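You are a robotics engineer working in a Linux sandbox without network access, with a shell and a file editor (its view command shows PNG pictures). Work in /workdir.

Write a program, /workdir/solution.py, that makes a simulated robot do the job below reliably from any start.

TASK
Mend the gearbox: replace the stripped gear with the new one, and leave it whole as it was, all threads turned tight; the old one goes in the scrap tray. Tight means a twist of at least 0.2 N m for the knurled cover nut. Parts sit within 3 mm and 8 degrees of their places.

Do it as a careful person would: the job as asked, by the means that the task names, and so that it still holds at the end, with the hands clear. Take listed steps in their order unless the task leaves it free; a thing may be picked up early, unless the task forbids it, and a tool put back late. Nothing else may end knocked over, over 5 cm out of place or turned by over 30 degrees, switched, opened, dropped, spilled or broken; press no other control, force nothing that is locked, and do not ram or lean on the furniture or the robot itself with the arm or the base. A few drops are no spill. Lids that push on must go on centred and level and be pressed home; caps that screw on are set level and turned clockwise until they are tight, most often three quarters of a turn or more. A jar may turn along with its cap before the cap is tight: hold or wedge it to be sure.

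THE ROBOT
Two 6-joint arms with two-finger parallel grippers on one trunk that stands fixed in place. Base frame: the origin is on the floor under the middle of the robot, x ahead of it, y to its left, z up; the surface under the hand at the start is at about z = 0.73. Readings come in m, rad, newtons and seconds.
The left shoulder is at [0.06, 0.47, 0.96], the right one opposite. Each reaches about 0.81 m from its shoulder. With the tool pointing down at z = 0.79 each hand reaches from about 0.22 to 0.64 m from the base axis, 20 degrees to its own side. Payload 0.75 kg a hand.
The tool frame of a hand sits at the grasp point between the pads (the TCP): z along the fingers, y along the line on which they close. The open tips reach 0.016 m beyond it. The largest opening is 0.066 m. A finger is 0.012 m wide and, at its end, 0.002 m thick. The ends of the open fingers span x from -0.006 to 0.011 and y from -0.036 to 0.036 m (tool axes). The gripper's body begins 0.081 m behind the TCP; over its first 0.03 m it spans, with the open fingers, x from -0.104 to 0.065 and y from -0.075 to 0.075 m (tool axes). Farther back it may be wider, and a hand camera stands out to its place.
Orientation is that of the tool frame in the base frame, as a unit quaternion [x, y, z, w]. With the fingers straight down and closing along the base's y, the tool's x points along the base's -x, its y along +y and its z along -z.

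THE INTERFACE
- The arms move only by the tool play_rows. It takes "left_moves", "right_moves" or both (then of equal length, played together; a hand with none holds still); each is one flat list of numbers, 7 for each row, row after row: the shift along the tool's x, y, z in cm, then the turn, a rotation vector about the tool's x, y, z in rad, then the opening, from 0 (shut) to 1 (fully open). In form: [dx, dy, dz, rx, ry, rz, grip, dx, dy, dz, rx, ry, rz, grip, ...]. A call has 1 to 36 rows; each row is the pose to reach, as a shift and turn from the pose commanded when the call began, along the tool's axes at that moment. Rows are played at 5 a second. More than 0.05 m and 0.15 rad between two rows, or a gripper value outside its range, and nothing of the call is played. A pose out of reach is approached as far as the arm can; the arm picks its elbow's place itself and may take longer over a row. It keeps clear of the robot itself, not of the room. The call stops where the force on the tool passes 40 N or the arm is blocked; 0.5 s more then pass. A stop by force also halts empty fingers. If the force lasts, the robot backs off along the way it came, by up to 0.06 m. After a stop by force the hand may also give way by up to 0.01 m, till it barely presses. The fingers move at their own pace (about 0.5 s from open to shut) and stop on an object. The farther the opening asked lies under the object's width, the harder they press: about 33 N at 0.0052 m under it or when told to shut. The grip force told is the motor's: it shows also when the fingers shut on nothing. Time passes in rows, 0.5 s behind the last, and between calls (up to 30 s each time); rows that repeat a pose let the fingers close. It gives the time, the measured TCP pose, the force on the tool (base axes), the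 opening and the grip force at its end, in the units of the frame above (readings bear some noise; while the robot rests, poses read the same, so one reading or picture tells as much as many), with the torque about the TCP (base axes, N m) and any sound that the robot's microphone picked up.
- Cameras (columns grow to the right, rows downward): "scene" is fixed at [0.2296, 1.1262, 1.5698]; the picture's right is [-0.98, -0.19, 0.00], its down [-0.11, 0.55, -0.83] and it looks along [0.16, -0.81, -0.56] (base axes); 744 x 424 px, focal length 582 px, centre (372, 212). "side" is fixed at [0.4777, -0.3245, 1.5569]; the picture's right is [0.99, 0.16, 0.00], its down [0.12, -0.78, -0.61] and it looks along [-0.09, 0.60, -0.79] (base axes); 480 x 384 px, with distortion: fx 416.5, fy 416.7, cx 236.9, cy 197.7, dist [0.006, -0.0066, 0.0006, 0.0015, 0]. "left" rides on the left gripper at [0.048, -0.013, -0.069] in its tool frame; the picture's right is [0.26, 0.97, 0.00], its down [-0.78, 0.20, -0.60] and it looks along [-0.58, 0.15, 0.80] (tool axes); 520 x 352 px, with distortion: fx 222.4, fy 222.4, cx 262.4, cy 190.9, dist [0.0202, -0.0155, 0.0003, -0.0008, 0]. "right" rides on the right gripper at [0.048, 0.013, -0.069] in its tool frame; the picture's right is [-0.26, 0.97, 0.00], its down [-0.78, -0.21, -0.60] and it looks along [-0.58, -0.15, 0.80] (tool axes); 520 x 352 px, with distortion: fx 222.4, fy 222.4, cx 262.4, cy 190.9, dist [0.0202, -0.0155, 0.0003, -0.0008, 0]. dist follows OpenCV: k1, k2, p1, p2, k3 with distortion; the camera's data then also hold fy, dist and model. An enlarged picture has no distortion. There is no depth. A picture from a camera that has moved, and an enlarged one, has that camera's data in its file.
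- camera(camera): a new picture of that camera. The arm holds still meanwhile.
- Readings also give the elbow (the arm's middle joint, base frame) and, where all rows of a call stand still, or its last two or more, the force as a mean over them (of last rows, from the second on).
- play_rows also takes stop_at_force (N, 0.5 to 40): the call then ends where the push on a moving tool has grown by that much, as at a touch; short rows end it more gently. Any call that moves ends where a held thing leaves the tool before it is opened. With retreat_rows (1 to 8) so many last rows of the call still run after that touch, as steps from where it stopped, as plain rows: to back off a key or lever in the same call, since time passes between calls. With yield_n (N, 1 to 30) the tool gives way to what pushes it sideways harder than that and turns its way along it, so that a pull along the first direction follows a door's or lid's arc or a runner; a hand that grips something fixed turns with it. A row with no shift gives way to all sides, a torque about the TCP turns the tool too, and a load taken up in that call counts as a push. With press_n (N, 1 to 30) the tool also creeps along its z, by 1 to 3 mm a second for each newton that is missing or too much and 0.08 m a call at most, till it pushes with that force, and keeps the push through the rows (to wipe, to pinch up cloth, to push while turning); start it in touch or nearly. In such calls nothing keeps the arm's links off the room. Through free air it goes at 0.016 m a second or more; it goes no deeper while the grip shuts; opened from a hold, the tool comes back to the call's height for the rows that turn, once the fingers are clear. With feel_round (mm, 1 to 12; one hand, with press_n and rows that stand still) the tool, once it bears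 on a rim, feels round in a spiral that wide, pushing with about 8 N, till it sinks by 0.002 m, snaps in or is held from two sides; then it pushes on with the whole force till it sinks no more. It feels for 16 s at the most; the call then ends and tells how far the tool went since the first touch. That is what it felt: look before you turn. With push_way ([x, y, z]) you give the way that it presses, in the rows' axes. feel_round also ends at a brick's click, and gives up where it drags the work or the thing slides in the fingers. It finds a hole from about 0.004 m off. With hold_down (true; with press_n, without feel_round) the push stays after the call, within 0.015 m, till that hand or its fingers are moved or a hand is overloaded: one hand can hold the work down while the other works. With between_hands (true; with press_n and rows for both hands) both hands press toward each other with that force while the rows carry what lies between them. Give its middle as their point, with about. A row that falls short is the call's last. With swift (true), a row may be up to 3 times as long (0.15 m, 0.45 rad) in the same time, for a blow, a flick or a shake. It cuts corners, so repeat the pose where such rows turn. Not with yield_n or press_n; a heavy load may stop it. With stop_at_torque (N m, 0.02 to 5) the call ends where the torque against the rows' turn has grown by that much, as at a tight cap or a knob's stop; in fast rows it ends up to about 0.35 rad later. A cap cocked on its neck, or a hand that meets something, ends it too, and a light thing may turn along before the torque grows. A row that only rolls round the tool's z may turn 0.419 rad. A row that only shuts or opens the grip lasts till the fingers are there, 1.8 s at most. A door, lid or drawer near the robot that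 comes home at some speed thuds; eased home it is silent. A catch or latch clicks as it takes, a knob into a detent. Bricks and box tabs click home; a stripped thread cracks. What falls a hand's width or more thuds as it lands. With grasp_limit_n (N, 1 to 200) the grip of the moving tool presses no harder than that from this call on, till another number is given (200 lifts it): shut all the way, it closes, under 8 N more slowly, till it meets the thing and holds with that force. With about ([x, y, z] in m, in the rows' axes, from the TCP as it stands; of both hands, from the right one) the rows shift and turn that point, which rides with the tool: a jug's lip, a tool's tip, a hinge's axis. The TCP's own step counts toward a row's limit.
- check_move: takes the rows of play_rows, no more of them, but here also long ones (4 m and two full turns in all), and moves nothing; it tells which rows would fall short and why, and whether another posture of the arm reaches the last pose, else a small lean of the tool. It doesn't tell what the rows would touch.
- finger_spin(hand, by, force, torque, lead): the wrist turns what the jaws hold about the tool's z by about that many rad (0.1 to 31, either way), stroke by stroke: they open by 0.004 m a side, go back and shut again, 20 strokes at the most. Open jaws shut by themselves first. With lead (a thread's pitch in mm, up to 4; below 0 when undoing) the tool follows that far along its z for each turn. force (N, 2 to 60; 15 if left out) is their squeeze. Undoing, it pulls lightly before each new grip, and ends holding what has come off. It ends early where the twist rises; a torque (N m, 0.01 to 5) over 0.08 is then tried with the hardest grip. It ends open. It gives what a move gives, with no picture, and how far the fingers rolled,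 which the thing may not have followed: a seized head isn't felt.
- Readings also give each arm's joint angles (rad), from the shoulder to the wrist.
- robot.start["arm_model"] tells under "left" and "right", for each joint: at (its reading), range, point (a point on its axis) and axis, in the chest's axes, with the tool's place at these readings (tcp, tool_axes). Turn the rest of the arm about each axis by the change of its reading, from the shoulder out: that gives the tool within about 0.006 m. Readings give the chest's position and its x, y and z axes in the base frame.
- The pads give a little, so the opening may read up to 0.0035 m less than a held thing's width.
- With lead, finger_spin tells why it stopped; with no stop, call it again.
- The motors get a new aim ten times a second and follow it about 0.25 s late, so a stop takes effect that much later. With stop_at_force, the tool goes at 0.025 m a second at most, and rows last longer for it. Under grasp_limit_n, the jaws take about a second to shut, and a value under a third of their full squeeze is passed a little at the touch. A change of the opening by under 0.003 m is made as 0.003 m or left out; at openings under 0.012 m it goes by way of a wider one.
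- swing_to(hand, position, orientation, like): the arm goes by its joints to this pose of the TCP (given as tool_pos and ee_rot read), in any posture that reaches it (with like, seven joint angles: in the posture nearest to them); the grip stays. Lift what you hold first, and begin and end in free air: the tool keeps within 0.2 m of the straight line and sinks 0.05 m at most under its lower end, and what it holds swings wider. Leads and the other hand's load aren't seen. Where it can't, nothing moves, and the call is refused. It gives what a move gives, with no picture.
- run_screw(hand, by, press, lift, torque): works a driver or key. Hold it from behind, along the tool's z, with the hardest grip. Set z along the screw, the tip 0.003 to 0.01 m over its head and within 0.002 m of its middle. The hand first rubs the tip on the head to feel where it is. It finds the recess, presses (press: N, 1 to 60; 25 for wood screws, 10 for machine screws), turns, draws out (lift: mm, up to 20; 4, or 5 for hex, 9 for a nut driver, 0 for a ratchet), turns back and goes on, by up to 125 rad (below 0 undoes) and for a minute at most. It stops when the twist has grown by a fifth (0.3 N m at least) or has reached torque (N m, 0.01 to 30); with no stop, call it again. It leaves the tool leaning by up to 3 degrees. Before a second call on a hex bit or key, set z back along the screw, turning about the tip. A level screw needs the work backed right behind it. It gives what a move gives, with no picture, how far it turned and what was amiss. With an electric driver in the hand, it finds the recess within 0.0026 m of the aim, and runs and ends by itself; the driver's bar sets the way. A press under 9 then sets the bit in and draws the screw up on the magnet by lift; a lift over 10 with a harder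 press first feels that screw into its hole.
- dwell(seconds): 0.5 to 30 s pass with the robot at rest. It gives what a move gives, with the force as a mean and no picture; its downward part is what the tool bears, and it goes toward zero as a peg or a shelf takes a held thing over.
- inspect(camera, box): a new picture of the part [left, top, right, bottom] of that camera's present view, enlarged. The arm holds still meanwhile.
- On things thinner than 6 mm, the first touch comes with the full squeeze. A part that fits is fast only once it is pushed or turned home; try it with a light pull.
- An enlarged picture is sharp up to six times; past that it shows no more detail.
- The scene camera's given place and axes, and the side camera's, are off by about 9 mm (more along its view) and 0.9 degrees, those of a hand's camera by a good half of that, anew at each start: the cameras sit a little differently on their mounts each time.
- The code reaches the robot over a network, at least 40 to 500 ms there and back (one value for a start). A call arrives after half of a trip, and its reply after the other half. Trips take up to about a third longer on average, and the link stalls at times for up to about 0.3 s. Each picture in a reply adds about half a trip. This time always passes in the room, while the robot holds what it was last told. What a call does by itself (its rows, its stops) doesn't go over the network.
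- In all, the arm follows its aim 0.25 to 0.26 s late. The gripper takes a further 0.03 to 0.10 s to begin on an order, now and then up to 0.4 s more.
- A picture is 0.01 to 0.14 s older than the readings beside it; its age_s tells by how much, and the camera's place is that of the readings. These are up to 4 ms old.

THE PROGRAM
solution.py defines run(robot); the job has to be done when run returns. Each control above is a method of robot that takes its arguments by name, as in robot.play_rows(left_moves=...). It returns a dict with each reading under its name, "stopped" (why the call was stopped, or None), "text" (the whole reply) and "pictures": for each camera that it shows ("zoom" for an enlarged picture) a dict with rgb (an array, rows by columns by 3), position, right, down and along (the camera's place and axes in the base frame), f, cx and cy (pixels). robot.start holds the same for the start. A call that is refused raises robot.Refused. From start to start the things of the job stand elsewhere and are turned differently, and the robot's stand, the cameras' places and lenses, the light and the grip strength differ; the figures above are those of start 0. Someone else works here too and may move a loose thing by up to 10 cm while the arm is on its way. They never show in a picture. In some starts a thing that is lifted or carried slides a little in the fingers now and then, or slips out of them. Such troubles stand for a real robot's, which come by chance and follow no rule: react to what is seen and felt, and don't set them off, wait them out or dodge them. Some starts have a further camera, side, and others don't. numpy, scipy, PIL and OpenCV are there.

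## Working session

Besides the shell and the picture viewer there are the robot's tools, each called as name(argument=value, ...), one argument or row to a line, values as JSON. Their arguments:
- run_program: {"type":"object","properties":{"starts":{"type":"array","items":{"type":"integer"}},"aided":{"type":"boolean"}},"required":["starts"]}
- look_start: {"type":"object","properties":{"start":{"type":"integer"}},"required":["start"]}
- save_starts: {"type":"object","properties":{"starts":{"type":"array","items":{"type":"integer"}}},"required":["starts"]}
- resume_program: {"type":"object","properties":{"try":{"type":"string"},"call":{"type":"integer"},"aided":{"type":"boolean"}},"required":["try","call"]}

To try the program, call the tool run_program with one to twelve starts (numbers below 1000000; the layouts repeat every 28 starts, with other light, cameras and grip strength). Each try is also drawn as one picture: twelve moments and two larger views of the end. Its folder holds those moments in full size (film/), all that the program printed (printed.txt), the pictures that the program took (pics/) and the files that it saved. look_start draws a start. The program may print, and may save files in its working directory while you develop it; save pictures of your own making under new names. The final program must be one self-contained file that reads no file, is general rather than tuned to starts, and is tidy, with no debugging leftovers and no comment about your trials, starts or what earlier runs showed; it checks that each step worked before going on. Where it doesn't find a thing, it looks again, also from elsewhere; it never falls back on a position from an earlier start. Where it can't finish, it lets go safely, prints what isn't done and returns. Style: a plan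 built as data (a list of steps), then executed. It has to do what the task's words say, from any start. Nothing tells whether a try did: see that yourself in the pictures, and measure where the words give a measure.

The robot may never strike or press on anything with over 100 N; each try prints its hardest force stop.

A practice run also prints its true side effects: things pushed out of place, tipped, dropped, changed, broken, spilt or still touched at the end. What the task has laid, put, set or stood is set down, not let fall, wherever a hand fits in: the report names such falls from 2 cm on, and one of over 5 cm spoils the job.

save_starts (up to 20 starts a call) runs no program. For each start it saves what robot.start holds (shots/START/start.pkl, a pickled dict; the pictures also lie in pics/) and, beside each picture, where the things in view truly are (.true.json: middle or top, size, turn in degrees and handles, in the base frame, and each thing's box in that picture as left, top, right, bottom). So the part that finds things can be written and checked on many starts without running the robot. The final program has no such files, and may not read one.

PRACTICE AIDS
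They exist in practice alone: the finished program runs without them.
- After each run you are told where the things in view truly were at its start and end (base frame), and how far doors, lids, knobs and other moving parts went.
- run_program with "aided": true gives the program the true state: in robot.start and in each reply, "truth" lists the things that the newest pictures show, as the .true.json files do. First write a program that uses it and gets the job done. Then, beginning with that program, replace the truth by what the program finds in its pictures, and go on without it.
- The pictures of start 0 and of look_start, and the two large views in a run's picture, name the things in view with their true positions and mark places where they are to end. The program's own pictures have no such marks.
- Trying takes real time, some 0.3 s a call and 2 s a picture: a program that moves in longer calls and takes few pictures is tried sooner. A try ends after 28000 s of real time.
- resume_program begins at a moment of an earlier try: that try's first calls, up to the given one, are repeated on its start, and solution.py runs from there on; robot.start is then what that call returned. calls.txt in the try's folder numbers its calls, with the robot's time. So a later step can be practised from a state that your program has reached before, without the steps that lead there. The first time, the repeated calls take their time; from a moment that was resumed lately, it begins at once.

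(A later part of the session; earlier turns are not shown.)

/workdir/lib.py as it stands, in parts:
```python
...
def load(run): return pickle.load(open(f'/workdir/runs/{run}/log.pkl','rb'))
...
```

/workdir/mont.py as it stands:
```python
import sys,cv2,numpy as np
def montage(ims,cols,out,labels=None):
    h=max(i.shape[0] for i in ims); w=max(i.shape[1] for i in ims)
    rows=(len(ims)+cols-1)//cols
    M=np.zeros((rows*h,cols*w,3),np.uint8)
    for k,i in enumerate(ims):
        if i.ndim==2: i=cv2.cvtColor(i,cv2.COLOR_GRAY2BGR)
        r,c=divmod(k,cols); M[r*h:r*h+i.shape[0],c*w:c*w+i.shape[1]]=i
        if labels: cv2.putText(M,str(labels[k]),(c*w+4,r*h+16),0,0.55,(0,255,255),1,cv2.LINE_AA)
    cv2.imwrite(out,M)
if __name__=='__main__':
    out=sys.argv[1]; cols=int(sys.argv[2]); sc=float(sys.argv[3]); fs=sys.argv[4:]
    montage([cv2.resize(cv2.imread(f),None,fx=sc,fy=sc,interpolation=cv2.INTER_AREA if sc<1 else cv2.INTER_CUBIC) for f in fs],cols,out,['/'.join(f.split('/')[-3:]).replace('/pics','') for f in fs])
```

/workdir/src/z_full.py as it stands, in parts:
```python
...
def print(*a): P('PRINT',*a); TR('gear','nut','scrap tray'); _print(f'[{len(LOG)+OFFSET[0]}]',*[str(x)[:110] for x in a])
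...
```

```bash
cd /workdir && cat src/i_job.py src/y_dbg.py src/z_full.py
```

```text
# ---------------------------------------------------------------- the work

GRIP_N = 12
STROKE = 5.1
TIGHT_NM = 0.30


class Job(Planner):
    """The steps of the job. Each one checks its own result, and can be begun again after trouble."""

    def get_ready(self, side):
        hand = next(hand for hand in self.hands if hand.side == side)
        hand.jaws(OPEN)
        try:
            hand.calibrate()
        except Trouble:
            hand.go(hand.home @ flat(yaw=hand.q[5] / 2 + 0.5))
            raise

    def survey(self):
        self.missing |= {thing for thing in (self.housing, self.tray, self.parts['new gear']) if thing.pose is None}
        if self.missing:
            self.search()
        self.find_board()

    def bring(self, name, place):
        part = self.parts[name]
        for _ in range(4):
            if part.place == place:
                return
            if part.place != 'hand':
                self.pick(part, *self.best_grasp(part, place))
            hand = self.holder
            stop, T = self.best_stop(hand, place)
            if stop == 'seat':
                self.mount(hand, T)
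            else:
                self.set_down(hand, stop, T)
        if part.place != place:
            raise Trouble(f'the {name} does not get to its place')

    # ------------------------------------------------ taking and putting

    def pick(self, part, hand, grasp):
        mounted = part.place in ON_HOUSING
        R = (part.pose @ grasp)[:3, :3]

        def grasp_now():
            T = part.pose @ grasp
            return part.pose @ flat(yaw=heading(pose(R @ T[:3, :3].T))) @ grasp if part.round else T

        hand.jaws(OPEN)
        self.travel(hand, raised(grasp_now(), 48))
        if mounted:
            self.expect(hand, self.housing, 0.015)
        else:
            self.expect(hand, part, 0.02)
        hand.jaws(part.width + 11)
        hand.go(raised(grasp_now(), 13), 0.02)
        self.expect(hand, part, 4 * MM)
        T = grasp_now()
        hand.go(raised(T, 7), 0.01)
        hand.settle(raised(T, 7))
        hand.go(T, 0.004, free=False)
        if hand.tool[2, 3] > T[2, 3] + 3 * MM:
            raise Trouble(f'something keeps the fingers from the {part.name}')
        hand.settle(T)
        self.close_on(hand, part, GRIP_N)
        self.lift(hand, part, part.gates[0] + 6 - self.height(part.pose) if mounted else 20)

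    def close_on(self, hand, part, force):
        hand.jaws(0, force)
        if not part.width - 4 < hand.gap < part.width + 2:
            raise Trouble(f'the fingers did not get the {part.name}')

    def lift(self, hand, part, rise):
        """Lift what the fingers have closed on, by rise (mm)."""
        start = part.pose
        hand.load, part.place, part.grip = part, 'hand', inv(hand.tool) @ part.pose
        for height in np.linspace(0, rise, int(np.ceil(rise / 15)) + 1)[1:]:
            if hand.carry(raised(start, height), 0.006, free=False) < -8:
                self.let_go(hand, None)
                raise Trouble(f'the {part.name} does not come off')
        hand.check_load()

    def let_go(self, hand, place):
        part = hand.load
        hand.go(hand.tool, free=False)
        hand.load, part.place = None, place
        hand.jaws(part.width + 11)
        hand.go(raised(hand.tool, 40), 0.012, free=False)
        hand.jaws(OPEN)

    def set_down(self, hand, place, T):
        part = hand.load
        if place == 'tray':
            over = raised(T, 75) @ inv(part.grip)
            self.travel(hand, hand.within_reach(over @ flat(x=-0.02), over))
            self.expect(hand, self.tray, 0.03)
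            T = flat(*self.goal(part, place)[:3, 3], heading(T))
        self.travel(hand, raised(T, 36 if place == 'tray' else 20) @ inv(part.grip))
        hand.check_load()
        for height in (10, 3, -1, -5, -9):
            if hand.carry(raised(T, height), 0.005, free=height > 5) > (5 if height > 5 else 2.5):
                break
        if part.pose[2, 3] > T[2, 3] + 10 * MM:
            self.missing |= set(self.obstacles([self.behind, self.housing]))
            raise Trouble(f'something lies where the {part.name} was to go')
        self.let_go(hand, place)
        part.pose = flat(*part.pose[:2, 3], T[2, 3], heading(part.pose))
        self.expect(hand, part, 8 * MM)

    def mesh(self, hand, part):
        """The turn on its shaft at which a gear's teeth fall between those of its neighbour."""
        neighbour, offset = (self.pinion, 0) if part.slot == 'middle' else (self.parts['new gear'], 7.5 * DEG)
        guess = self.housing.pose @ flat((part.shaft - SHAFT_X) * MM, 0, 37 * MM)
        T = hand.sight(neighbour, [guess], 1.5 * MM, 0.7 * MM, 0.01)
        neighbour.pose = T if T is not None else guess if neighbour.pose is None else neighbour.pose
        return 7.5 * DEG - (heading(inv(self.housing.pose) @ neighbour.pose) + offset) / 2

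    def mount(self, hand, T):
        """Put the load on its shaft, turned about as in T, and lower it to its seat."""
        part, tip = hand.load, hand.load.gates[0]
        yaw = heading(inv(self.housing.pose) @ T)
        over = self.on_shaft(part, MIDDLE_TIP + 18, yaw) @ inv(part.grip)
        self.travel(hand, hand.within_reach(over @ flat(x=0.025 if part.clear else -0.025), over))
        self.expect(hand, self.housing, 0.015)
        if TEETH_TOP in part.gates:
            yaw += wrap(self.mesh(hand, part) - yaw, 15 * DEG)
        for offset in ((0, 0), (0, 0), (0.9, 0), (-0.9, 0), (0, 0.9), (0, -0.9)):
            hand.carry(self.on_shaft(part, max(tip + 12, MIDDLE_TIP + 5), yaw))
            hand.check_load()
            self.expect(hand, self.housing, 2 * MM)
            shift = flat(*np.array(offset) * MM)
            for _ in range(4):
                for height in (tip + 8, tip + 5, tip + 2):
                    hand.carry(shift @ self.on_shaft(part, height, yaw))
                if aside(part.pose, shift @ self.on_shaft(part, 0)) < 0.5 * MM:
                    break
            for nudge in (0, 4, -4, 7.5, 2, -2, 6, -6):
                home = self.lower(hand, shift @ self.on_shaft(part, 0, yaw + nudge * DEG))
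                if home or abs(self.height(part.pose) - TEETH_TOP) > 4:
                    break
                hand.carry(raised(part.pose, 3), free=False)
            if home:
                self.let_go(hand, 'seat')
                if not self.find_on_shaft(hand, part) or part.place != 'seat':
                    raise Trouble(f'the {part.name} is not on its seat')
                return
            hand.carry(levelled(raised(part.pose, tip + 6 - self.height(part.pose))), 0.006, free=False)
        raise Trouble(f'the {part.name} does not go down its shaft')

    def lower(self, hand, foot):
        """Lower the load along the upright through foot; tells whether it got to its seat."""
        part = hand.load
        stops = {gate + d for gate in part.gates for d in (2.5, -2.5, -5.5)} | {part.gates[0] - 12}
        for height in sorted(stops, reverse=True):
            if part.seat < height < self.height(part.pose) + 1 and height < part.gates[0]:
                if hand.carry(raised(foot, height), 0.005, free=False) > 3.8:
                    return False
        hand.carry(raised(foot, part.seat - 2.5), 0.004, free=False)
        return self.height(part.pose) < part.seat + 2.5

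    # ------------------------------------------------ the nut

    def go_to_nut(self):
        """Bring a hand over the nut, and find where its roll axis truly runs."""
        nut = self.parts['nut']
        hand = self.over_housing(nut)
        self.expect(hand, self.housing, 0.015)
        hand.go(pose(down(heading(hand.tool) + np.pi), self.on_shaft(nut, 125)[:3, 3]))
        start, sightings = hand.q[5], []
        for roll in (2, -2, 0):
            hand.roll_to(roll)
            if self.see(hand, self.housing, 5 * MM):
                sightings.append((hand.read, inv(hand.tool) @ self.housing.pose))
        if len(sightings) == 3:
            hand.true_up(sightings)
        hand.roll_to(start)
        if not self.find_on_shaft(hand, nut):
            raise Trouble('the nut is not on its shaft')
        hand.jaws(nut.width + 11)
        hand.go(self.nut_grasp(hand, 0, 12), 0.01)
        return hand

    def nut_grasp(self, hand, along, above=0):
        """The tool's pose that has the nut this far (mm) along the pads."""
        point = raised(self.parts['nut'].pose, 22 + above)[:3, 3]
        return pose(down(heading(hand.tool) + np.pi), point) @ flat(x=-along * MM)

    def wind_back(self, hand, roll):
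        """Open the fingers, turn the last joint to roll, and tell how high (mm) the nut stands."""
        nut = self.parts['nut']
        hand.jaws(nut.width + 11)
        hand.roll_to(roll)
        T = hand.sight(nut, [levelled(nut.pose)], 4 * MM, 1 * MM, 0.005)
        if T is None:
            raise Trouble('the nut is not where it was')
        nut.pose = levelled(T)
        return self.height(T)

    def grip_nut(self, hand, force, along=1.0):
        T = self.nut_grasp(hand, along)
        hand.settle(T)
        self.close_on(hand, self.parts['nut'], force)
        return T

    def unscrew(self):
        nut = self.parts['nut']
        if nut.place not in ON_HOUSING:
            return
        hand = self.go_to_nut()
        for stroke in range(14):
            height = self.wind_back(hand, -STROKE / 2)
            hand.twist(nut.pose, self.grip_nut(hand, 8 if stroke else HARDEST), -STROKE, 0.142)
            if height > nut.seat - 1.5:
                start = hand.tool
                hand.go(raised(start, 4), free=False)
                if hand.tool[2, 3] > start[2, 3] + 2.5 * MM:
                    nut.pose = raised(nut.pose, 4)
                    return self.lift(hand, nut, 14)
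                hand.go(start, free=False)
        raise Trouble('the nut does not come off')

    def tighten(self):
        nut = self.parts['nut']
        self.bring('nut', 'seat')
        hand = self.go_to_nut()
        for _ in range(12):
            if self.wind_back(hand, STROKE / 2) > NUT_HOME + 2:
                hand.twist(nut.pose, raised(self.grip_nut(hand, 8), -0.5), STROKE, 0.142)
                continue
            hand.twist(nut.pose, self.grip_nut(hand, HARDEST), STROKE, 0.071, stop_at_torque=0.15)
            if self.pull_tight(hand):
                hand.jaws(nut.width + 11)
                hand.go(raised(hand.tool, 10), 0.012)
                if self.find_on_shaft(self.over_housing(nut), nut) and self.height(nut.pose) < NUT_HOME + 1.5:
                    return
                raise Trouble('the nut is tight before it is down')
        raise Trouble('the nut does not get tight')

    def pull_tight(self, hand):
        """Turn the nut on in small steps; tells whether its twist, less the wrist's friction, got high enough."""
        nut, step = self.parts['nut'], 0.045

        def twists(start, count):
            for k in range(count):
                reply = hand.twist(nut.pose, nut.pose @ flat(yaw=-k * step) @ inv(nut.pose) @ start, step, step)
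                yield reply[hand.side + '_ft_torque'][2]

        for along in (3.5, 5):
            self.wind_back(hand, 0.6)
            friction, felt, held = np.mean(list(twists(hand.tool, 4))), [], 0
            for twist in twists(self.grip_nut(hand, HARDEST, along), 18):
                felt.append(twist - friction)
                held = max(held, sum(felt[-3:]) / 3)
                if held > TIGHT_NM or (len(felt) > 5 and held < 0.08):
                    break
            P('felt', np.round(friction, 2), np.round(felt, 2))
            if not 0.08 < held < TIGHT_NM:
                break
        return held > TIGHT_NM - 0.05

    # ------------------------------------------------ after trouble, and at the end

    def recover(self):
        """Free the fingers of what they do not hold, and find again what is missing."""
        for hand in self.hands:
            if hand.load and hand.gap < hand.load.width - 5:
                hand.load.place, hand.load = None, None
            if not hand.load and hand.opening == 0:
                hand.jaws(min(OPEN, max(hand.gap + 11, 25)))
                hand.go(raised(hand.tool, 30), 0.012, free=False)
        for part in self.parts.values():
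            if part.pose is not None and (part.place is None or part in self.missing):
                self.missing.discard(part)
                part.place = None
                near = not self.holder and aside(part.pose, self.on_shaft(part, 0)) < 0.03
                if not (near and self.find_on_shaft(self.over_housing(part), part)):
                    self.missing.add(part)
        if self.missing:
            self.search()

    def withdraw(self):
        if self.holder:
            self.set_down(self.holder, *self.best_stop(self.holder, 'board'))
        for hand in sorted(self.hands, key=lambda hand: hand.tool[2, 3]):
            self.cross(hand, hand.home)
            hand.jaws(OPEN)


PLAN = [
    ('check the left camera', Job.get_ready, 'left'),
    ('check the right camera', Job.get_ready, 'right'),
    ('find the things', Job.survey),
    ('unscrew the nut', Job.unscrew),
    ('lay the nut aside', Job.bring, 'nut', 'board'),
    ('lay the cover aside', Job.bring, 'cover', 'board'),
    ('lay the output gear aside', Job.bring, 'output gear', 'board'),
    ('put the stripped gear in the scrap tray', Job.bring, 'stripped gear', 'tray'),
    ('fit the new gear', Job.bring, 'new gear', 'seat'),
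    ('fit the output gear', Job.bring, 'output gear', 'seat'),
    ('fit the cover', Job.bring, 'cover', 'seat'),
    ('fit the nut', Job.bring, 'nut', 'seat'),
    ('turn the nut tight', Job.tighten),
    ('take the hands clear', Job.withdraw),
]


def attempt(job, step, arguments, tries=5):
    """Do a step, making good what went wrong before each new try; gives the last trouble if all fail."""
    last = None
    for _ in range(tries):
        try:
            if last:
                job.recover()
            step(job, *arguments)
            return None
        except Trouble as trouble:
            last = trouble
            print(f'Trouble: {trouble}')
    return last


def execute(job, first=0):
    for k, (what, step, *arguments) in enumerate(PLAN):
        if k < first: continue
        STEP(job, k, what)
        trouble = attempt(job, step, arguments)
        if trouble:
            print(f'Gave up ({trouble}). Not done: ' + '; '.join(later[0] for later in PLAN[k:-1]))
            job.missing.clear()
            attempt(job, Job.withdraw, (), tries=2)
            return
    print('The gearbox is mended.')


import pickle, time, os
np.set_printoptions(precision=4,suppress=True,linewidth=200)
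LOG=[]; TXT=[]; SPY=[]
def P(*a):
    TXT.append(f'[{len(LOG)+OFFSET[0]}] '+' '.join(str(x) for x in a))
OFFSET=[0]
def draw(view,shape,T,sc=1.5):
    im=cv2.resize(view.rgb[:,:,::-1],None,fx=sc,fy=sc,interpolation=cv2.INTER_CUBIC)
    if shape is not None:
        for u in (view.shown(shape,T)[1]+.5)*sc-.5:
            cv2.circle(im,tuple(np.round(u*16).astype(int)),13,(0,255,0),-1,cv2.LINE_AA,4)
    return im
def DBG(tag,hand,view,shape,T,q):
    n=len(LOG)+OFFSET[0]
    cv2.imwrite(f'fit_{n:03d}_{tag.split()[0]}.jpg',draw(view,shape,T))
    LOG[-1][3].setdefault('fits',[]).append(dict(tag=tag,q=q,T=T,eye=view.eye,tool=hand.tool,gap=hand.gap,side=hand.side,read=hand.read,blocked=cv2.imencode('.png',view.blocked)[1]))
    P('  fit',tag,f'q={q:.2f}',show(T))
class Spy:
    def __init__(s,robot): s.r=robot; s.start=robot.start; s.Refused=robot.Refused; s.truth={t['name']:t for t in robot.start.get('truth') or []}
    def __getattr__(s,name):
        if name.startswith('__'): raise AttributeError(name)
        def call(**kw):
            o=getattr(s.r,name)(**kw)
            for t in o.get('truth') or []: s.truth[t['name']]=t
            LOG.append((name,kw,o,{})); s.last=o
            extra={k:v for k,v in o.items() if not k.startswith(('left_','right_','chest','text','pictures','truth','left joints allow','right joints allow')) and k!='t' and v is not None and 'of its own' not in k}
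            if extra: P('!!',extra)
            return o
        return call
def finish(robot):
    out=[]
    for name,kw,o,x in LOG:
        o=dict(o)
        if o.get('pictures'):
            o['pictures']={k:{**p,'rgb':cv2.imencode('.png',p['rgb'])[1]} for k,p in o['pictures'].items()}
        out.append((name,kw,o,x))
    pickle.dump(dict(start=robot.start,log=out,offset=OFFSET[0]),open('log.pkl','wb'))
    open('log.txt','w').write('\n'.join(TXT)+'\n')
class Pk(pickle.Pickler):
    def persistent_id(s,o):
        if isinstance(o,Spy): return 'robot'
        if isinstance(o,type) and o.__name__ in ('Hand','Shape','Part','Job','Thing','Bench','Planner'): return 'class:'+o.__name__
class Upk(pickle.Unpickler):
    def persistent_load(s,i): return SPY[0] if i=='robot' else globals()[i[6:]]
def snap(name,state):
    n=len(LOG)+OFFSET[0]
    with open(f'snap_{name}.pkl','wb') as f: Pk(f).dump((n,state))
    P('SNAP',name,n)
def unsnap(path):
    n,state=Upk(open(path,'rb')).load(); OFFSET[0]=n
    return state
def run(robot):
    spy=Spy(robot); SPY.append(spy)
    try: work(spy)
    except Exception:
        import traceback; P(traceback.format_exc()); print(traceback.format_exc()[-600:])
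    finally: finish(robot)
def tp(t): return flat(t['centre'][0],t['centre'][1],t['foot_top_z'][0],np.radians(t['yaw']))
def show(T): return f'{np.round(T[:3,3]*1e3,1)} yaw {np.degrees(heading(T)):.1f} tilt {np.degrees(min(tilt(T),np.pi-tilt(T))):.1f}'
def TR(*names):
    for n,t in SPY[0].truth.items():
        if any(k in n for k in names): P('   truth',n,t.get('centre'),t.get('yaw'),t.get('tilt'),t.get('foot_top_z'))
_print=print
def print(*a): P('PRINT',*a); TR('gear','nut','scrap tray'); _print(f'[{len(LOG)+OFFSET[0]}]',*[str(x)[:110] for x in a])
def STEP(job,k,what):
    P('==== step',k,what,'t',getattr(SPY[0],'last',{}).get('t') if LOG else 0); snap(str(k),(job,k)); TR('housing')
def trace(cls,name,fmt):
    f=getattr(cls,name)
    def g(*a,**k):
        r=f(*a,**k); P(fmt(r,*a,**k)); return r
    setattr(cls,name,g)
def lean(h): return f'lean {np.round(turn_vector(h.lean)[:2]/DEG,1)} rise {h.rise*1e3:.1f}'
def gripstr(G): return f'{np.round(G[:3,3]*1e3,1)} tiltxy {np.round(np.degrees(np.arcsin(G[:2,2])),1)}'
trace(Hand,'carry',lambda r,h,T,*a,**k:f' carry z {(T[2,3]-BOARD_Z)*1e3:.1f} err {np.round((h.load.pose-T)[:3,3]*1e3,1)} tilt {tilt(h.load.pose)/DEG:.1f} gap {h.gap:.1f}')
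trace(Hand,'check_load',lambda r,h:f' grip {gripstr(h.load.grip)}')
trace(Hand,'look',lambda r,h,*a,**k:f'   {h.side} {lean(h)}')
trace(Hand,'true_up',lambda r,h,*a:f' flange {show(h.flange)}')
trace(Job,'close_on',lambda r,j,h,p,f:f' closed {h.gap:.1f} at {gripstr(inv(h.tool)@p.pose)}')
trace(Job,'best_grasp',lambda r,j,p,pl:f'GRASP {p.name} {r[0].side} {show(p.pose@r[1])}')
trace(Job,'best_stop',lambda r,j,h,pl:f'STOP {r[0]} {show(r[1])}')
trace(Hand,'twist',lambda r,h,c,s,a,*x,**k:f' twist {a} tz {r[h.side+"_ft_torque"][2]} roll {h.q[5]:.2f} gap {h.gap:.1f}')
def work(robot):
    if os.path.exists('/workdir/resume.txt') and robot.start['t']>0:
        job,k=unsnap(open('/workdir/resume.txt').read().strip()); execute(job,k)
    else: execute(Job(robot))
```

View /workdir/start0/pics/000_scene.png

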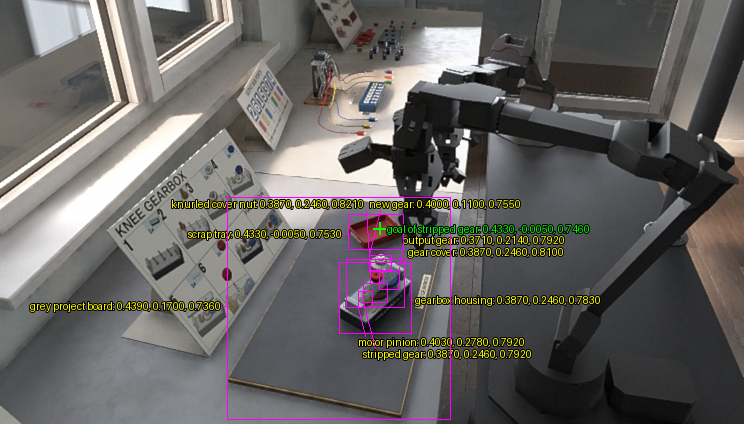

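```bash
cd /workdir && grep -v truth runs/016_start6/log.txt | cut -c1-140 | awk -F'[][]' '$2<=60'
```

```text
[0] ==== step 0 check the left camera t 0
[0] SNAP 0 0
[1]   fit fingers q=0.95 [ 1.4  2.6 -3.5] yaw 0.4 tilt 0.5
[2]   fit fingers q=0.94 [-0.   0.   0.1] yaw 0.1 tilt 0.0
[2] ==== step 1 check the right camera t None
[2] SNAP 1 2
[3]   fit fingers q=0.91 [ 0.1  2.2 -2.8] yaw -0.0 tilt 0.1
[4]   fit fingers q=0.95 [-0.  -0.   0.2] yaw -0.0 tilt 0.1
[4] ==== step 2 find the things t None
[4] SNAP 2 4
[7]   fit wide q=0.00 [0. 0. 0.] yaw 0.0 tilt 0.0
[8]   fit housing q=0.79 [419.1 103.8 733.2] yaw 112.7 tilt 2.0
[8]    left lean [ 0.1 -1.9] rise 3.7
[9]   fit tray q=0.64 [ 400. -122.  742.] yaw 90.0 tilt 0.0
[10]   fit new gear q=0.81 [340.3 -25.3 742.5] yaw -4.0 tilt 0.0
[10]    left lean [ 0.2 -2. ] rise 3.2
[12]   fit housing q=0.75 [428.2 104.2 741.6] yaw -67.2 tilt 0.1
[12]    left lean [ 0.1 -2.1] rise 3.3
[13]   fit board q=0.24 [372.7 124.2 742. ] yaw 93.1 tilt 0.0
[15]   fit housing q=0.71 [431.4 106.2 741.5] yaw -66.7 tilt 0.3
[15]    left lean [ 0.4 -2. ] rise 4.2
[16]   fit board q=0.28 [379.1 123.5 742. ] yaw 93.1 tilt 0.0
[16] ==== step 3 unscrew the nut t None
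[16] SNAP 3 16
[18]   fit housing q=0.40 [424.5 102.5 744.2] yaw -67.0 tilt 1.6
[18]    left lean [ 0.4 -2. ] rise 4.2
[18] PRINT Trouble: the housing is not where it was
[20]   fit wide q=0.00 [0. 0. 0.] yaw 0.0 tilt 0.0
[21]   fit housing q=0.78 [428.6 105.3 742.5] yaw 112.7 tilt 0.1
[21]    left lean [ 0.3 -2. ] rise 3.6
[23]   fit housing q=0.45 [426.9  97.1 743.1] yaw -66.7 tilt 2.0
[23]    left lean [-0.9 -0.5] rise 2.3
[26]   fit housing q=0.69 [422.3  93.4 744. ] yaw -66.8 tilt 1.8
[26]    left lean [ 0. -2.] rise 0.3
[28]   fit housing q=0.75 [424.7  93.9 742. ] yaw -66.8 tilt 0.7
[28]    left lean [ 0.6 -2.4] rise 0.3
[30]   fit housing q=0.77 [426.8  95.5 742. ] yaw -67.0 tilt 0.5
[30]    left lean [ 0.6 -1.9] rise 0.2
[30]  flange [ 0.1 -0.1  0. ] yaw 0.0 tilt 0.3
[32]   fit housing q=0.75 [425.3  95.4 742. ] yaw -66.7 tilt 0.3
[32]    left lean [ 0.4 -2.4] rise 0.3
[33]   fit nut q=0.93 [425.7  95.5 814.5] yaw -66.9 tilt 0.1
[37]   fit nut q=0.93 [425.8  95.4 814.6] yaw -66.9 tilt 0.1
[42]  closed 24.7 at [ 3.1  0.  17. ] tiltxy [-0.4 -0.2]
[43]  twist -5.1 tz -0.05 roll 2.53 gap 24.7
[46]   fit nut q=0.91 [423.4  98.6 815.4] yaw -74.2 tilt 0.1
[50]  closed 25.2 at [ 1.3  0.  23.1] tiltxy [-0.3  0. ]
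[51]  twist -5.1 tz -0.04 roll 2.54 gap 25.2
[54]   fit nut q=0.93 [423.3  98.7 816. ] yaw -69.8 tilt 0.1
[59]  closed 24.7 at [ 0.9  0.  22. ] tiltxy [0.  0.1]
[60]  twist -5.1 tz -0.03 roll 2.55 gap 24.7
```

```bash
cd /workdir && cat runs/016_start6/log.txt | cut -c1-140 | awk -F'[][]' '$2>60 && $2<=330' | grep -v "lean"
```

```text
[63]   fit nut q=0.92 [424.2 100.3 816.9] yaw -63.2 tilt 0.1
[66]  closed 25.2 at [ 0.9 -0.1 22.4] tiltxy [ 0. -0.]
[67]  twist -5.1 tz -0.1 roll 2.55 gap 25.2
[70]   fit nut q=0.91 [424.5 100.3 817.8] yaw -57.0 tilt 0.1
[71]  closed 25.5 at [ 1.6  0.1 22.7] tiltxy [ 0.2 -0.4]
[72]  twist -5.1 tz -0.05 roll 2.55 gap 25.5
[75]   fit nut q=0.93 [425.  101.8 818.8] yaw -52.0 tilt 0.1
[80]  closed 25.0 at [ 0.5  0.2 21.9] tiltxy [ 0.2 -0. ]
[81]  twist -5.1 tz -0.1 roll 2.54 gap 25.0
[86]   fit nut q=0.93 [425.5 102.3 819.5] yaw -63.1 tilt 0.1
[89]  closed 25.2 at [ 0.3  0.3 22.4] tiltxy [-0.1  0.1]
[90]  twist -5.1 tz -0.06 roll 2.54 gap 25.2
[95]   fit nut q=0.93 [425.4 102.5 820.3] yaw -56.6 tilt 0.1
[97]  closed 25.5 at [ 1.   0.1 23. ] tiltxy [0. 0.]
[98]  twist -5.1 tz 0.03 roll 2.55 gap 25.5
[103]   fit nut q=0.94 [425.6 102.6 820.7] yaw -65.7 tilt 0.1
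[105]  closed 25.0 at [ 0.2 -0.4 21.7] tiltxy [0.4 0.1]
[106]  twist -5.1 tz 0.0 roll 2.55 gap 25.0
[111]   fit nut q=0.94 [424.8 102.5 820.6] yaw -58.0 tilt 0.1
[113]  closed 24.7 at [ 0.7 -0.3 23. ] tiltxy [0. 0.]
[114]  twist -5.1 tz 0.0 roll 2.55 gap 24.7
[119]   fit nut q=0.93 [425.8 102.4 820.8] yaw -48.8 tilt 0.1
[124]  closed 25.2 at [ 1.4 -0.4 22.4] tiltxy [0.1 0. ]
[125]  twist -5.1 tz 0.0 roll 2.56 gap 25.2
[127]  carry z 96.8 err [-1.4  1.2 -1.8] tilt 0.3 gap 25.2
[128]   fit nut q=0.94 [424.5 103.2 838.5] yaw -42.2 tilt 0.4
[128]  grip [ 1.3  0.1 22.3] tiltxy [-0.3 -0.2]
[128] ==== step 4 lay the nut aside t None
[128] SNAP 4 128
[128]    truth gearbox housing [0.425, 0.099, 0.783] -59.0 0 [0.742, 0.824]
[128] STOP board [387.2 344.3 742. ] yaw -146.9 tilt 0.0
[131]   fit nut q=0.95 [384.5 344.9 762.1] yaw -147.4 tilt 0.1
[131]  grip [ 1.3 -0.  22. ] tiltxy [0.1 0.1]
[132]  carry z 10.0 err [-0.9 -0.2 -2.1] tilt 0.2 gap 25.2
[133]  carry z 3.0 err [-0.4  0.2 -0.8] tilt 0.2 gap 25.2
[134]  carry z -1.0 err [-0.1  0.   1. ] tilt 0.2 gap 25.2
[135]  carry z -5.0 err [ 0.8 -0.3  1.8] tilt 0.1 gap 25.2
[136]  carry z -9.0 err [ 2.  -0.6  3.6] tilt 0.4 gap 25.2
[141]   fit nut q=0.94 [388.1 342.6 742.5] yaw -146.1 tilt 0.8
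[141] ==== step 5 lay the cover aside t None
[141] SNAP 5 141
[141]    truth gearbox housing [0.425, 0.099, 0.783] -59.0 0 [0.742, 0.824]
[141] GRASP cover left [426.9  93.1 823.5] yaw 113.3 tilt 0.0
[144]   fit housing q=0.35 [424.1 104.1 742.3] yaw -58.9 tilt 2.6
[144] PRINT Trouble: the housing is not where it was
[144]    truth gearbox housing [0.425, 0.099, 0.783] -59.0 0 [0.742, 0.824]
[144]    truth gear cover [0.425, 0.099, 0.81] -59.0 0 [0.806, 0.814]
[144]    truth new gear [0.332, -0.033, 0.755] -90.0 0 [0.742, 0.768]
[144]    truth output gear [0.443, 0.068, 0.792] -59.0 0 [0.779, 0.805]
[144]    truth knurled cover nut [0.387, 0.342, 0.749] 150.0 0 [0.742, 0.757]
[144]    truth stripped gear [0.425, 0.099, 0.792] -59.0 0 [0.779, 0.805]
[144]    truth scrap tray [0.388, -0.137, 0.753] -90.0 0 [0.742, 0.764]
[144]    truth gearbox leaflet [0.727, 0.06, 0.863] -98.0 0 [0.73, 0.995]
[146]   fit wide q=0.00 [0. 0. 0.] yaw 0.0 tilt 0.0
[147]   fit housing q=0.70 [424.6 113.9 736.8] yaw 123.4 tilt 0.9
[147] GRASP cover left [429.5 109.5 823.5] yaw 123.4 tilt 0.0
[149]   fit housing q=0.74 [426.5 101.6 744.4] yaw -56.2 tilt 0.3
[152]   fit cover q=0.83 [425.8 101.7 806.3] yaw -56.1 tilt 0.0
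[158]  closed 37.2 at [ 2.5  0.2 18.1] tiltxy [-0.  0.]
[159]  carry z 76.2 err [-0.9  0.5 -5.1] tilt 0.5 gap 37.2
[160]  carry z 88.4 err [-1.   0.4 -5.8] tilt 0.6 gap 37.2
[161]   fit cover q=0.86 [424.6 102.4 824.7] yaw -56.0 tilt 0.9
[161]  grip [ 3.   0.1 18.1] tiltxy [-0.2  0.2]
[161] STOP board [268.4 317.8 742. ] yaw -86.9 tilt 0.0
[165]   fit cover q=0.83 [266.5 317.8 761.5] yaw -86.7 tilt 0.5
[165]  grip [ 3.1  0.1 17.9] tiltxy [-0.6  0.3]
[166]  carry z 10.0 err [-1.4  0.8 -0.8] tilt 0.6 gap 37.2
[167]  carry z 3.0 err [ 1.  -0.6  0.1] tilt 0.1 gap 37.2
[168]  carry z -1.0 err [ 2.  -1.4  1.1] tilt 0.5 gap 37.2
[169]  carry z -5.0 err [ 3.2 -2.2  3.6] tilt 0.9 gap 37.2
[174]   fit cover q=0.87 [271.5 315.5 742.2] yaw -87.1 tilt 0.8
[174] ==== step 6 lay the output gear aside t None
[174] SNAP 6 174
[174]    truth gearbox housing [0.425, 0.099, 0.783] -59.0 0 [0.742, 0.824]
[174] GRASP output gear left [444.1  70.7 814.4] yaw 33.8 tilt 0.0
[177]   fit housing q=0.74 [423.8 100.5 741.4] yaw -56.4 tilt 0.5
[180]   fit output gear q=0.79 [443.7  72.  779.6] yaw -48.6 tilt 0.1
[189]  closed 13.5 at [ 2.4 -0.4 35.9] tiltxy [-0.1  0.1]
[190]  carry z 50.1 err [-0.2  0.4 -3.4] tilt 0.3 gap 13.5
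[191]  carry z 63.3 err [-0.3 -0.  -3.3] tilt 0.4 gap 13.5
[192]  carry z 76.4 err [-0.3  0.3 -1.6] tilt 0.2 gap 13.5
[193]   fit output gear q=0.84 [443.8  71.6 816.8] yaw -48.7 tilt 0.4
[193]  grip [ 2.4  0.3 35.9] tiltxy [-0.1 -0.5]
[193] STOP board [431.4 266.6 742. ] yaw 93.1 tilt 0.0
[198]   fit output gear q=0.90 [431.1 266.5 762.3] yaw 93.2 tilt 0.2
[198]  grip [ 2.2  0.4 35.9] tiltxy [-0.  -0.7]
[199]  carry z 10.0 err [-0.8 -0.8 -0.3] tilt 0.3 gap 13.5
[200]  carry z 3.0 err [ 2.4 -1.1  0.7] tilt 0.4 gap 13.5
[201]  carry z -1.0 err [ 2.3 -0.8  0.7] tilt 0.5 gap 13.5
[202]  carry z -5.0 err [ 2.5 -0.4  2.8] tilt 0.5 gap 13.5
[207]   fit output gear q=0.93 [433.7 265.  741.2] yaw 93.0 tilt 0.8
[207] ==== step 7 put the stripped gear in the scrap tray t None
[207] SNAP 7 207
[207]    truth gearbox housing [0.425, 0.099, 0.783] -59.0 0 [0.742, 0.824]
[207] GRASP stripped gear left [421.4 100.2 814.4] yaw 33.6 tilt 0.0
[211]   fit housing q=0.82 [425.5 103.5 742.1] yaw -56.0 tilt 0.6
[214]   fit stripped gear q=0.67 [425.  102.4 779.6] yaw -63.5 tilt 0.2
[217]  closed 13.5 at [ 1.9 -0.3 35.6] tiltxy [0.2 0.1]
[218]  carry z 49.8 err [-0.6  0.5 -2.9] tilt 0.2 gap 13.5
[219]  carry z 62.7 err [-0.6  0.3 -4.5] tilt 0.3 gap 13.5
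[220]  carry z 75.6 err [-0.9  0.7 -4.7] tilt 0.3 gap 13.5
[221]  carry z 88.4 err [-0.7  0.1 -4.3] tilt 0.2 gap 13.5
[222]   fit stripped gear q=0.75 [425.  102.2 826.1] yaw -64.7 tilt 0.3
[222]  grip [ 2.3  0.2 35.6] tiltxy [-0.1 -0.1]
[222] STOP board [283.6  38.2 742. ] yaw 33.1 tilt 0.0
[226]   fit stripped gear q=0.79 [286.4  36.6 764.9] yaw 33.1 tilt 0.6
[226]  grip [ 2.2  0.1 35.5] tiltxy [ 0.1 -0.1]
[227]  carry z 10.0 err [-1.4  0.2 -0.7] tilt 0.3 gap 13.5
[228]  carry z 3.0 err [ 0.3  1.3 -0.2] tilt 0.1 gap 13.5
[229]  carry z -1.0 err [0.5 1.3 1.1] tilt 0.2 gap 13.5
[230]  carry z -5.0 err [ 1.2 -0.2  4.2] tilt 0.3 gap 13.5
[235]   fit stripped gear q=0.76 [283.9  39.3 742.1] yaw 33.2 tilt 0.9
[235] GRASP stripped gear right [283.   40.3 777.4] yaw -56.8 tilt 0.0
[239]   fit stripped gear q=0.77 [280.1  33.6 744.5] yaw 30.6 tilt 1.7
[242]   fit stripped gear q=0.72 [282.2  33.3 742.4] yaw 30.6 tilt 0.1
[248]  closed 13.5 at [ 1.9  0.1 34.4] tiltxy [0.1 0.1]
[249]  carry z 10.0 err [-1.8 -4.  -7.4] tilt 1.0 gap 13.3
[250]  carry z 20.0 err [-2.1 -3.7 -8. ] tilt 0.8 gap 13.3
[251]   fit stripped gear q=0.67 [280.   29.9 753.8] yaw 30.6 tilt 0.8
[251]  grip [ 1.5 -0.1 34.6] tiltxy [0.1 0.1]
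[251] STOP tray [ 400. -122.  746.] yaw -90.0 tilt 0.0
[254]   fit tray q=0.36 [ 404. -138.  742.] yaw 96.0 tilt 0.0
[256]   fit stripped gear q=0.71 [ 404.3 -139.6  782.1] yaw -90.2 tilt 0.3
[256]  grip [ 1.4 -0.1 34.7] tiltxy [0.2 0.2]
[257]  carry z 14.0 err [1.8 2.6 5.5] tilt 0.7 gap 13.3
[257] PRINT Trouble: something lies where the stripped gear was to go
[257]    truth gearbox housing [0.425, 0.099, 0.783] -59.0 0 [0.742, 0.824]
[257]    truth gear cover [0.271, 0.312, 0.746] -91.0 0 [0.742, 0.75]
[257]    truth new gear [0.332, -0.033, 0.755] -90.0 0 [0.742, 0.768]
[257]    truth output gear [0.434, 0.264, 0.755] 82.0 0 [0.742, 0.768]
[257]    truth knurled cover nut [0.387, 0.342, 0.749] 150.0 0 [0.742, 0.757]
[257]    truth stripped gear [0.405, -0.135, 0.776] -83.0 0 [0.763, 0.789]
[257]    truth scrap tray [0.388, -0.137, 0.753] -90.0 0 [0.742, 0.764]
[257]    truth gearbox leaflet [0.727, 0.06, 0.863] -98.0 0 [0.73, 0.995]
[260]   fit wide q=0.00 [0. 0. 0.] yaw 0.0 tilt 0.0
[261]   fit cover q=0.35 [ 205.5 -330.3  744.2] yaw 91.3 tilt 0.3
[262]   fit cover q=0.65 [ 257.2 -217.   788. ] yaw 1.2 tilt 0.3
[263]   fit tray q=0.26 [ 228. -290.  742.] yaw 0.0 tilt 0.0
[264]   fit tray q=0.19 [384.  66. 742.] yaw 132.0 tilt 0.0
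[265]   fit output gear q=0.05 [ 254.  -182.9  742. ] yaw -5.7 tilt 0.0
[266]   fit output gear q=0.06 [336.6 -84.2 742. ] yaw -3.2 tilt 0.0
[267]   fit output gear q=0.06 [454.   -6.6 742. ] yaw -4.6 tilt 0.0
[268]   fit output gear q=0.11 [302.9 -89.7 742. ] yaw 4.0 tilt 0.0
[269]   fit new gear q=0.22 [310.6 -49.8 742. ] yaw 8.3 tilt 0.0
[270]   fit new gear q=0.11 [399.8  41.6 742. ] yaw -1.7 tilt 0.0
[271]   fit new gear q=0.04 [ 220.3 -256.   742. ] yaw -16.0 tilt 0.0
[272]   fit nut q=0.32 [ 330.2 -112.7  742. ] yaw 2.9 tilt 0.0
[273]   fit nut q=0.30 [311.6 -49.6 742. ] yaw -2.1 tilt 0.0
[274]   fit nut q=0.29 [308.9 -48.7 742. ] yaw 1.9 tilt 0.0
[275]   fit nut q=0.11 [ 179.6 -331.8  742. ] yaw -8.0 tilt 0.0
[277]   fit wide q=0.00 [0. 0. 0.] yaw 0.0 tilt 0.0
[278]   fit tray q=0.44 [ 356. -138.  742.] yaw 96.0 tilt 0.0
[279]   fit output gear q=0.24 [557.3  42.7 742. ] yaw 1.6 tilt 0.1
[280]   fit output gear q=0.08 [345.9 -90.8 742. ] yaw 5.1 tilt 0.0
[281]   fit output gear q=0.27 [561.6  70.8 742.1] yaw -5.3 tilt 0.1
[282]   fit new gear q=0.13 [400.2  35.5 741.9] yaw 10.1 tilt 0.0
[283]   fit new gear q=0.09 [566.9   7.6 742. ] yaw 3.1 tilt 0.0
[284]   fit nut q=0.41 [584.  114.  742.1] yaw -5.0 tilt 0.0
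[286]   fit wide q=0.00 [0. 0. 0.] yaw 0.0 tilt 0.0
[287]   fit output gear q=0.23 [398.3 232.4 740.2] yaw 0.2 tilt 0.1
[288]   fit output gear q=0.11 [ 379.3 -168.9  741.9] yaw 1.1 tilt 0.1
[289]   fit output gear q=0.13 [ 309.8 -142.1  742.2] yaw 6.4 tilt 0.1
[290]   fit output gear q=0.10 [ 224.7 -195.4  742.6] yaw 0.0 tilt 0.1
[291]   fit new gear q=0.11 [ 359.8 -170.4  742.2] yaw 9.9 tilt 0.2
[292]   fit new gear q=0.12 [ 400.7 -167.9  742.5] yaw -3.3 tilt 0.1
[293]   fit new gear q=0.10 [ 226.  -198.7  743.1] yaw 9.3 tilt 0.2
[294]   fit new gear q=0.09 [563.5 -77.3 742.2] yaw -11.4 tilt 0.1
[295]   fit nut q=0.31 [351.6 291.3 743.3] yaw 0.8 tilt 0.2
[296]   fit nut q=0.31 [ 410.2 -144.9  741.4] yaw 1.8 tilt 0.1
[298]   fit wide q=0.00 [0. 0. 0.] yaw 0.0 tilt 0.0
[299]   fit output gear q=0.21 [388.4 217.3 742.2] yaw 5.2 tilt 0.1
[300]   fit output gear q=0.12 [ 388.9 -169.8  742.4] yaw 0.7 tilt 0.2
[301]   fit output gear q=0.09 [355.6 -72.1 741.7] yaw -3.8 tilt 0.0
[302]   fit output gear q=0.13 [ 363.4 -170.7  741.5] yaw 0.9 tilt 0.2
[303]   fit new gear q=0.12 [ 354.5 -172.7  740.6] yaw -1.6 tilt 0.1
[304]   fit new gear q=0.22 [311.8 -31.7 742.1] yaw 8.8 tilt 0.4
[305]   fit new gear q=0.12 [ 379.8 -171.5  741.5] yaw -2.8 tilt 0.2
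[306]   fit nut q=0.35 [585.4 132.3 742.8] yaw -8.6 tilt 0.1
[307]   fit nut q=0.20 [404.7 -99.  741.8] yaw 2.0 tilt 0.1
[308]   fit nut q=0.21 [401.  -97.1 741.9] yaw 1.9 tilt 0.1
[310]   fit wide q=0.00 [0. 0. 0.] yaw 0.0 tilt 0.0
[311]   fit output gear q=0.20 [572.3  35.1 741.5] yaw 0.2 tilt 0.3
[312]   fit output gear q=0.08 [343.2 -96.2 741.9] yaw 5.8 tilt 0.1
[313]   fit output gear q=0.09 [ 294.7 -205.6  743. ] yaw 5.7 tilt 0.2
[314]   fit output gear q=0.04 [ 466.7 -185.8  742. ] yaw 4.4 tilt 0.1
[315]   fit new gear q=0.26 [314.  -61.6 737.9] yaw -12.9 tilt 1.6
[316]   fit new gear q=0.09 [613.5  16.5 741.4] yaw 1.5 tilt 0.4
[317]   fit new gear q=0.15 [410.9  21.9 741.8] yaw 8.4 tilt 0.1
[318]   fit nut q=0.19 [ 808.4 -400.3  742.3] yaw -4.0 tilt 0.0
[319]   fit nut q=0.20 [ 844.5 -404.6  742.2] yaw -6.3 tilt 0.0
[320]   fit nut q=0.20 [ 331.6 -176.5  741.9] yaw -1.7 tilt 0.0
[321]   fit nut q=0.33 [586.7 103.9 741.2] yaw -4.1 tilt 0.1
[323]   fit wide q=0.00 [0. 0. 0.] yaw 0.0 tilt 0.0
[324]   fit output gear q=0.18 [ 610.4 -122.6  742. ] yaw 4.7 tilt 0.4
[325]   fit output gear q=0.22 [555.5  15.3 741.7] yaw -2.3 tilt 0.2
[326]   fit output gear q=0.06 [ 455.  -196.9  741.6] yaw -4.4 tilt 0.1
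[327]   fit output gear q=0.06 [ 446.4 -262.9  742. ] yaw -2.1 tilt 0.1
[328]   fit new gear q=0.08 [567.4 -14.3 741.9] yaw 11.5 tilt 0.2
[329]   fit new gear q=0.06 [ 615.5 -151.7  740.2] yaw -0.3 tilt 0.4
[330]   fit new gear q=0.14 [597.1  52.9 742.4] yaw -4.9 tilt 0.1
```

```bash
cd /workdir && python3 mont.py v/a.png 3 0.62 runs/016_start6/fit_007_wide.jpg runs/016_start6/fit_009_tray.jpg runs/016_start6/fit_254_tray.jpg runs/016_start6/fit_018_housing.jpg runs/016_start6/fit_023_housing.jpg runs/016_start6/fit_144_housing.jpg runs/016_start6/fit_260_wide.jpg runs/016_start6/fit_277_wide.jpg runs/016_start6/fit_262_cover.jpg; python3 - <<'E'
import json,glob
for f in sorted(glob.glob('shots/6/**/*.true.json',recursive=True))[:1]:
    for t in json.load(open(f)): print(t)
E
```

```text
time_s
things
```

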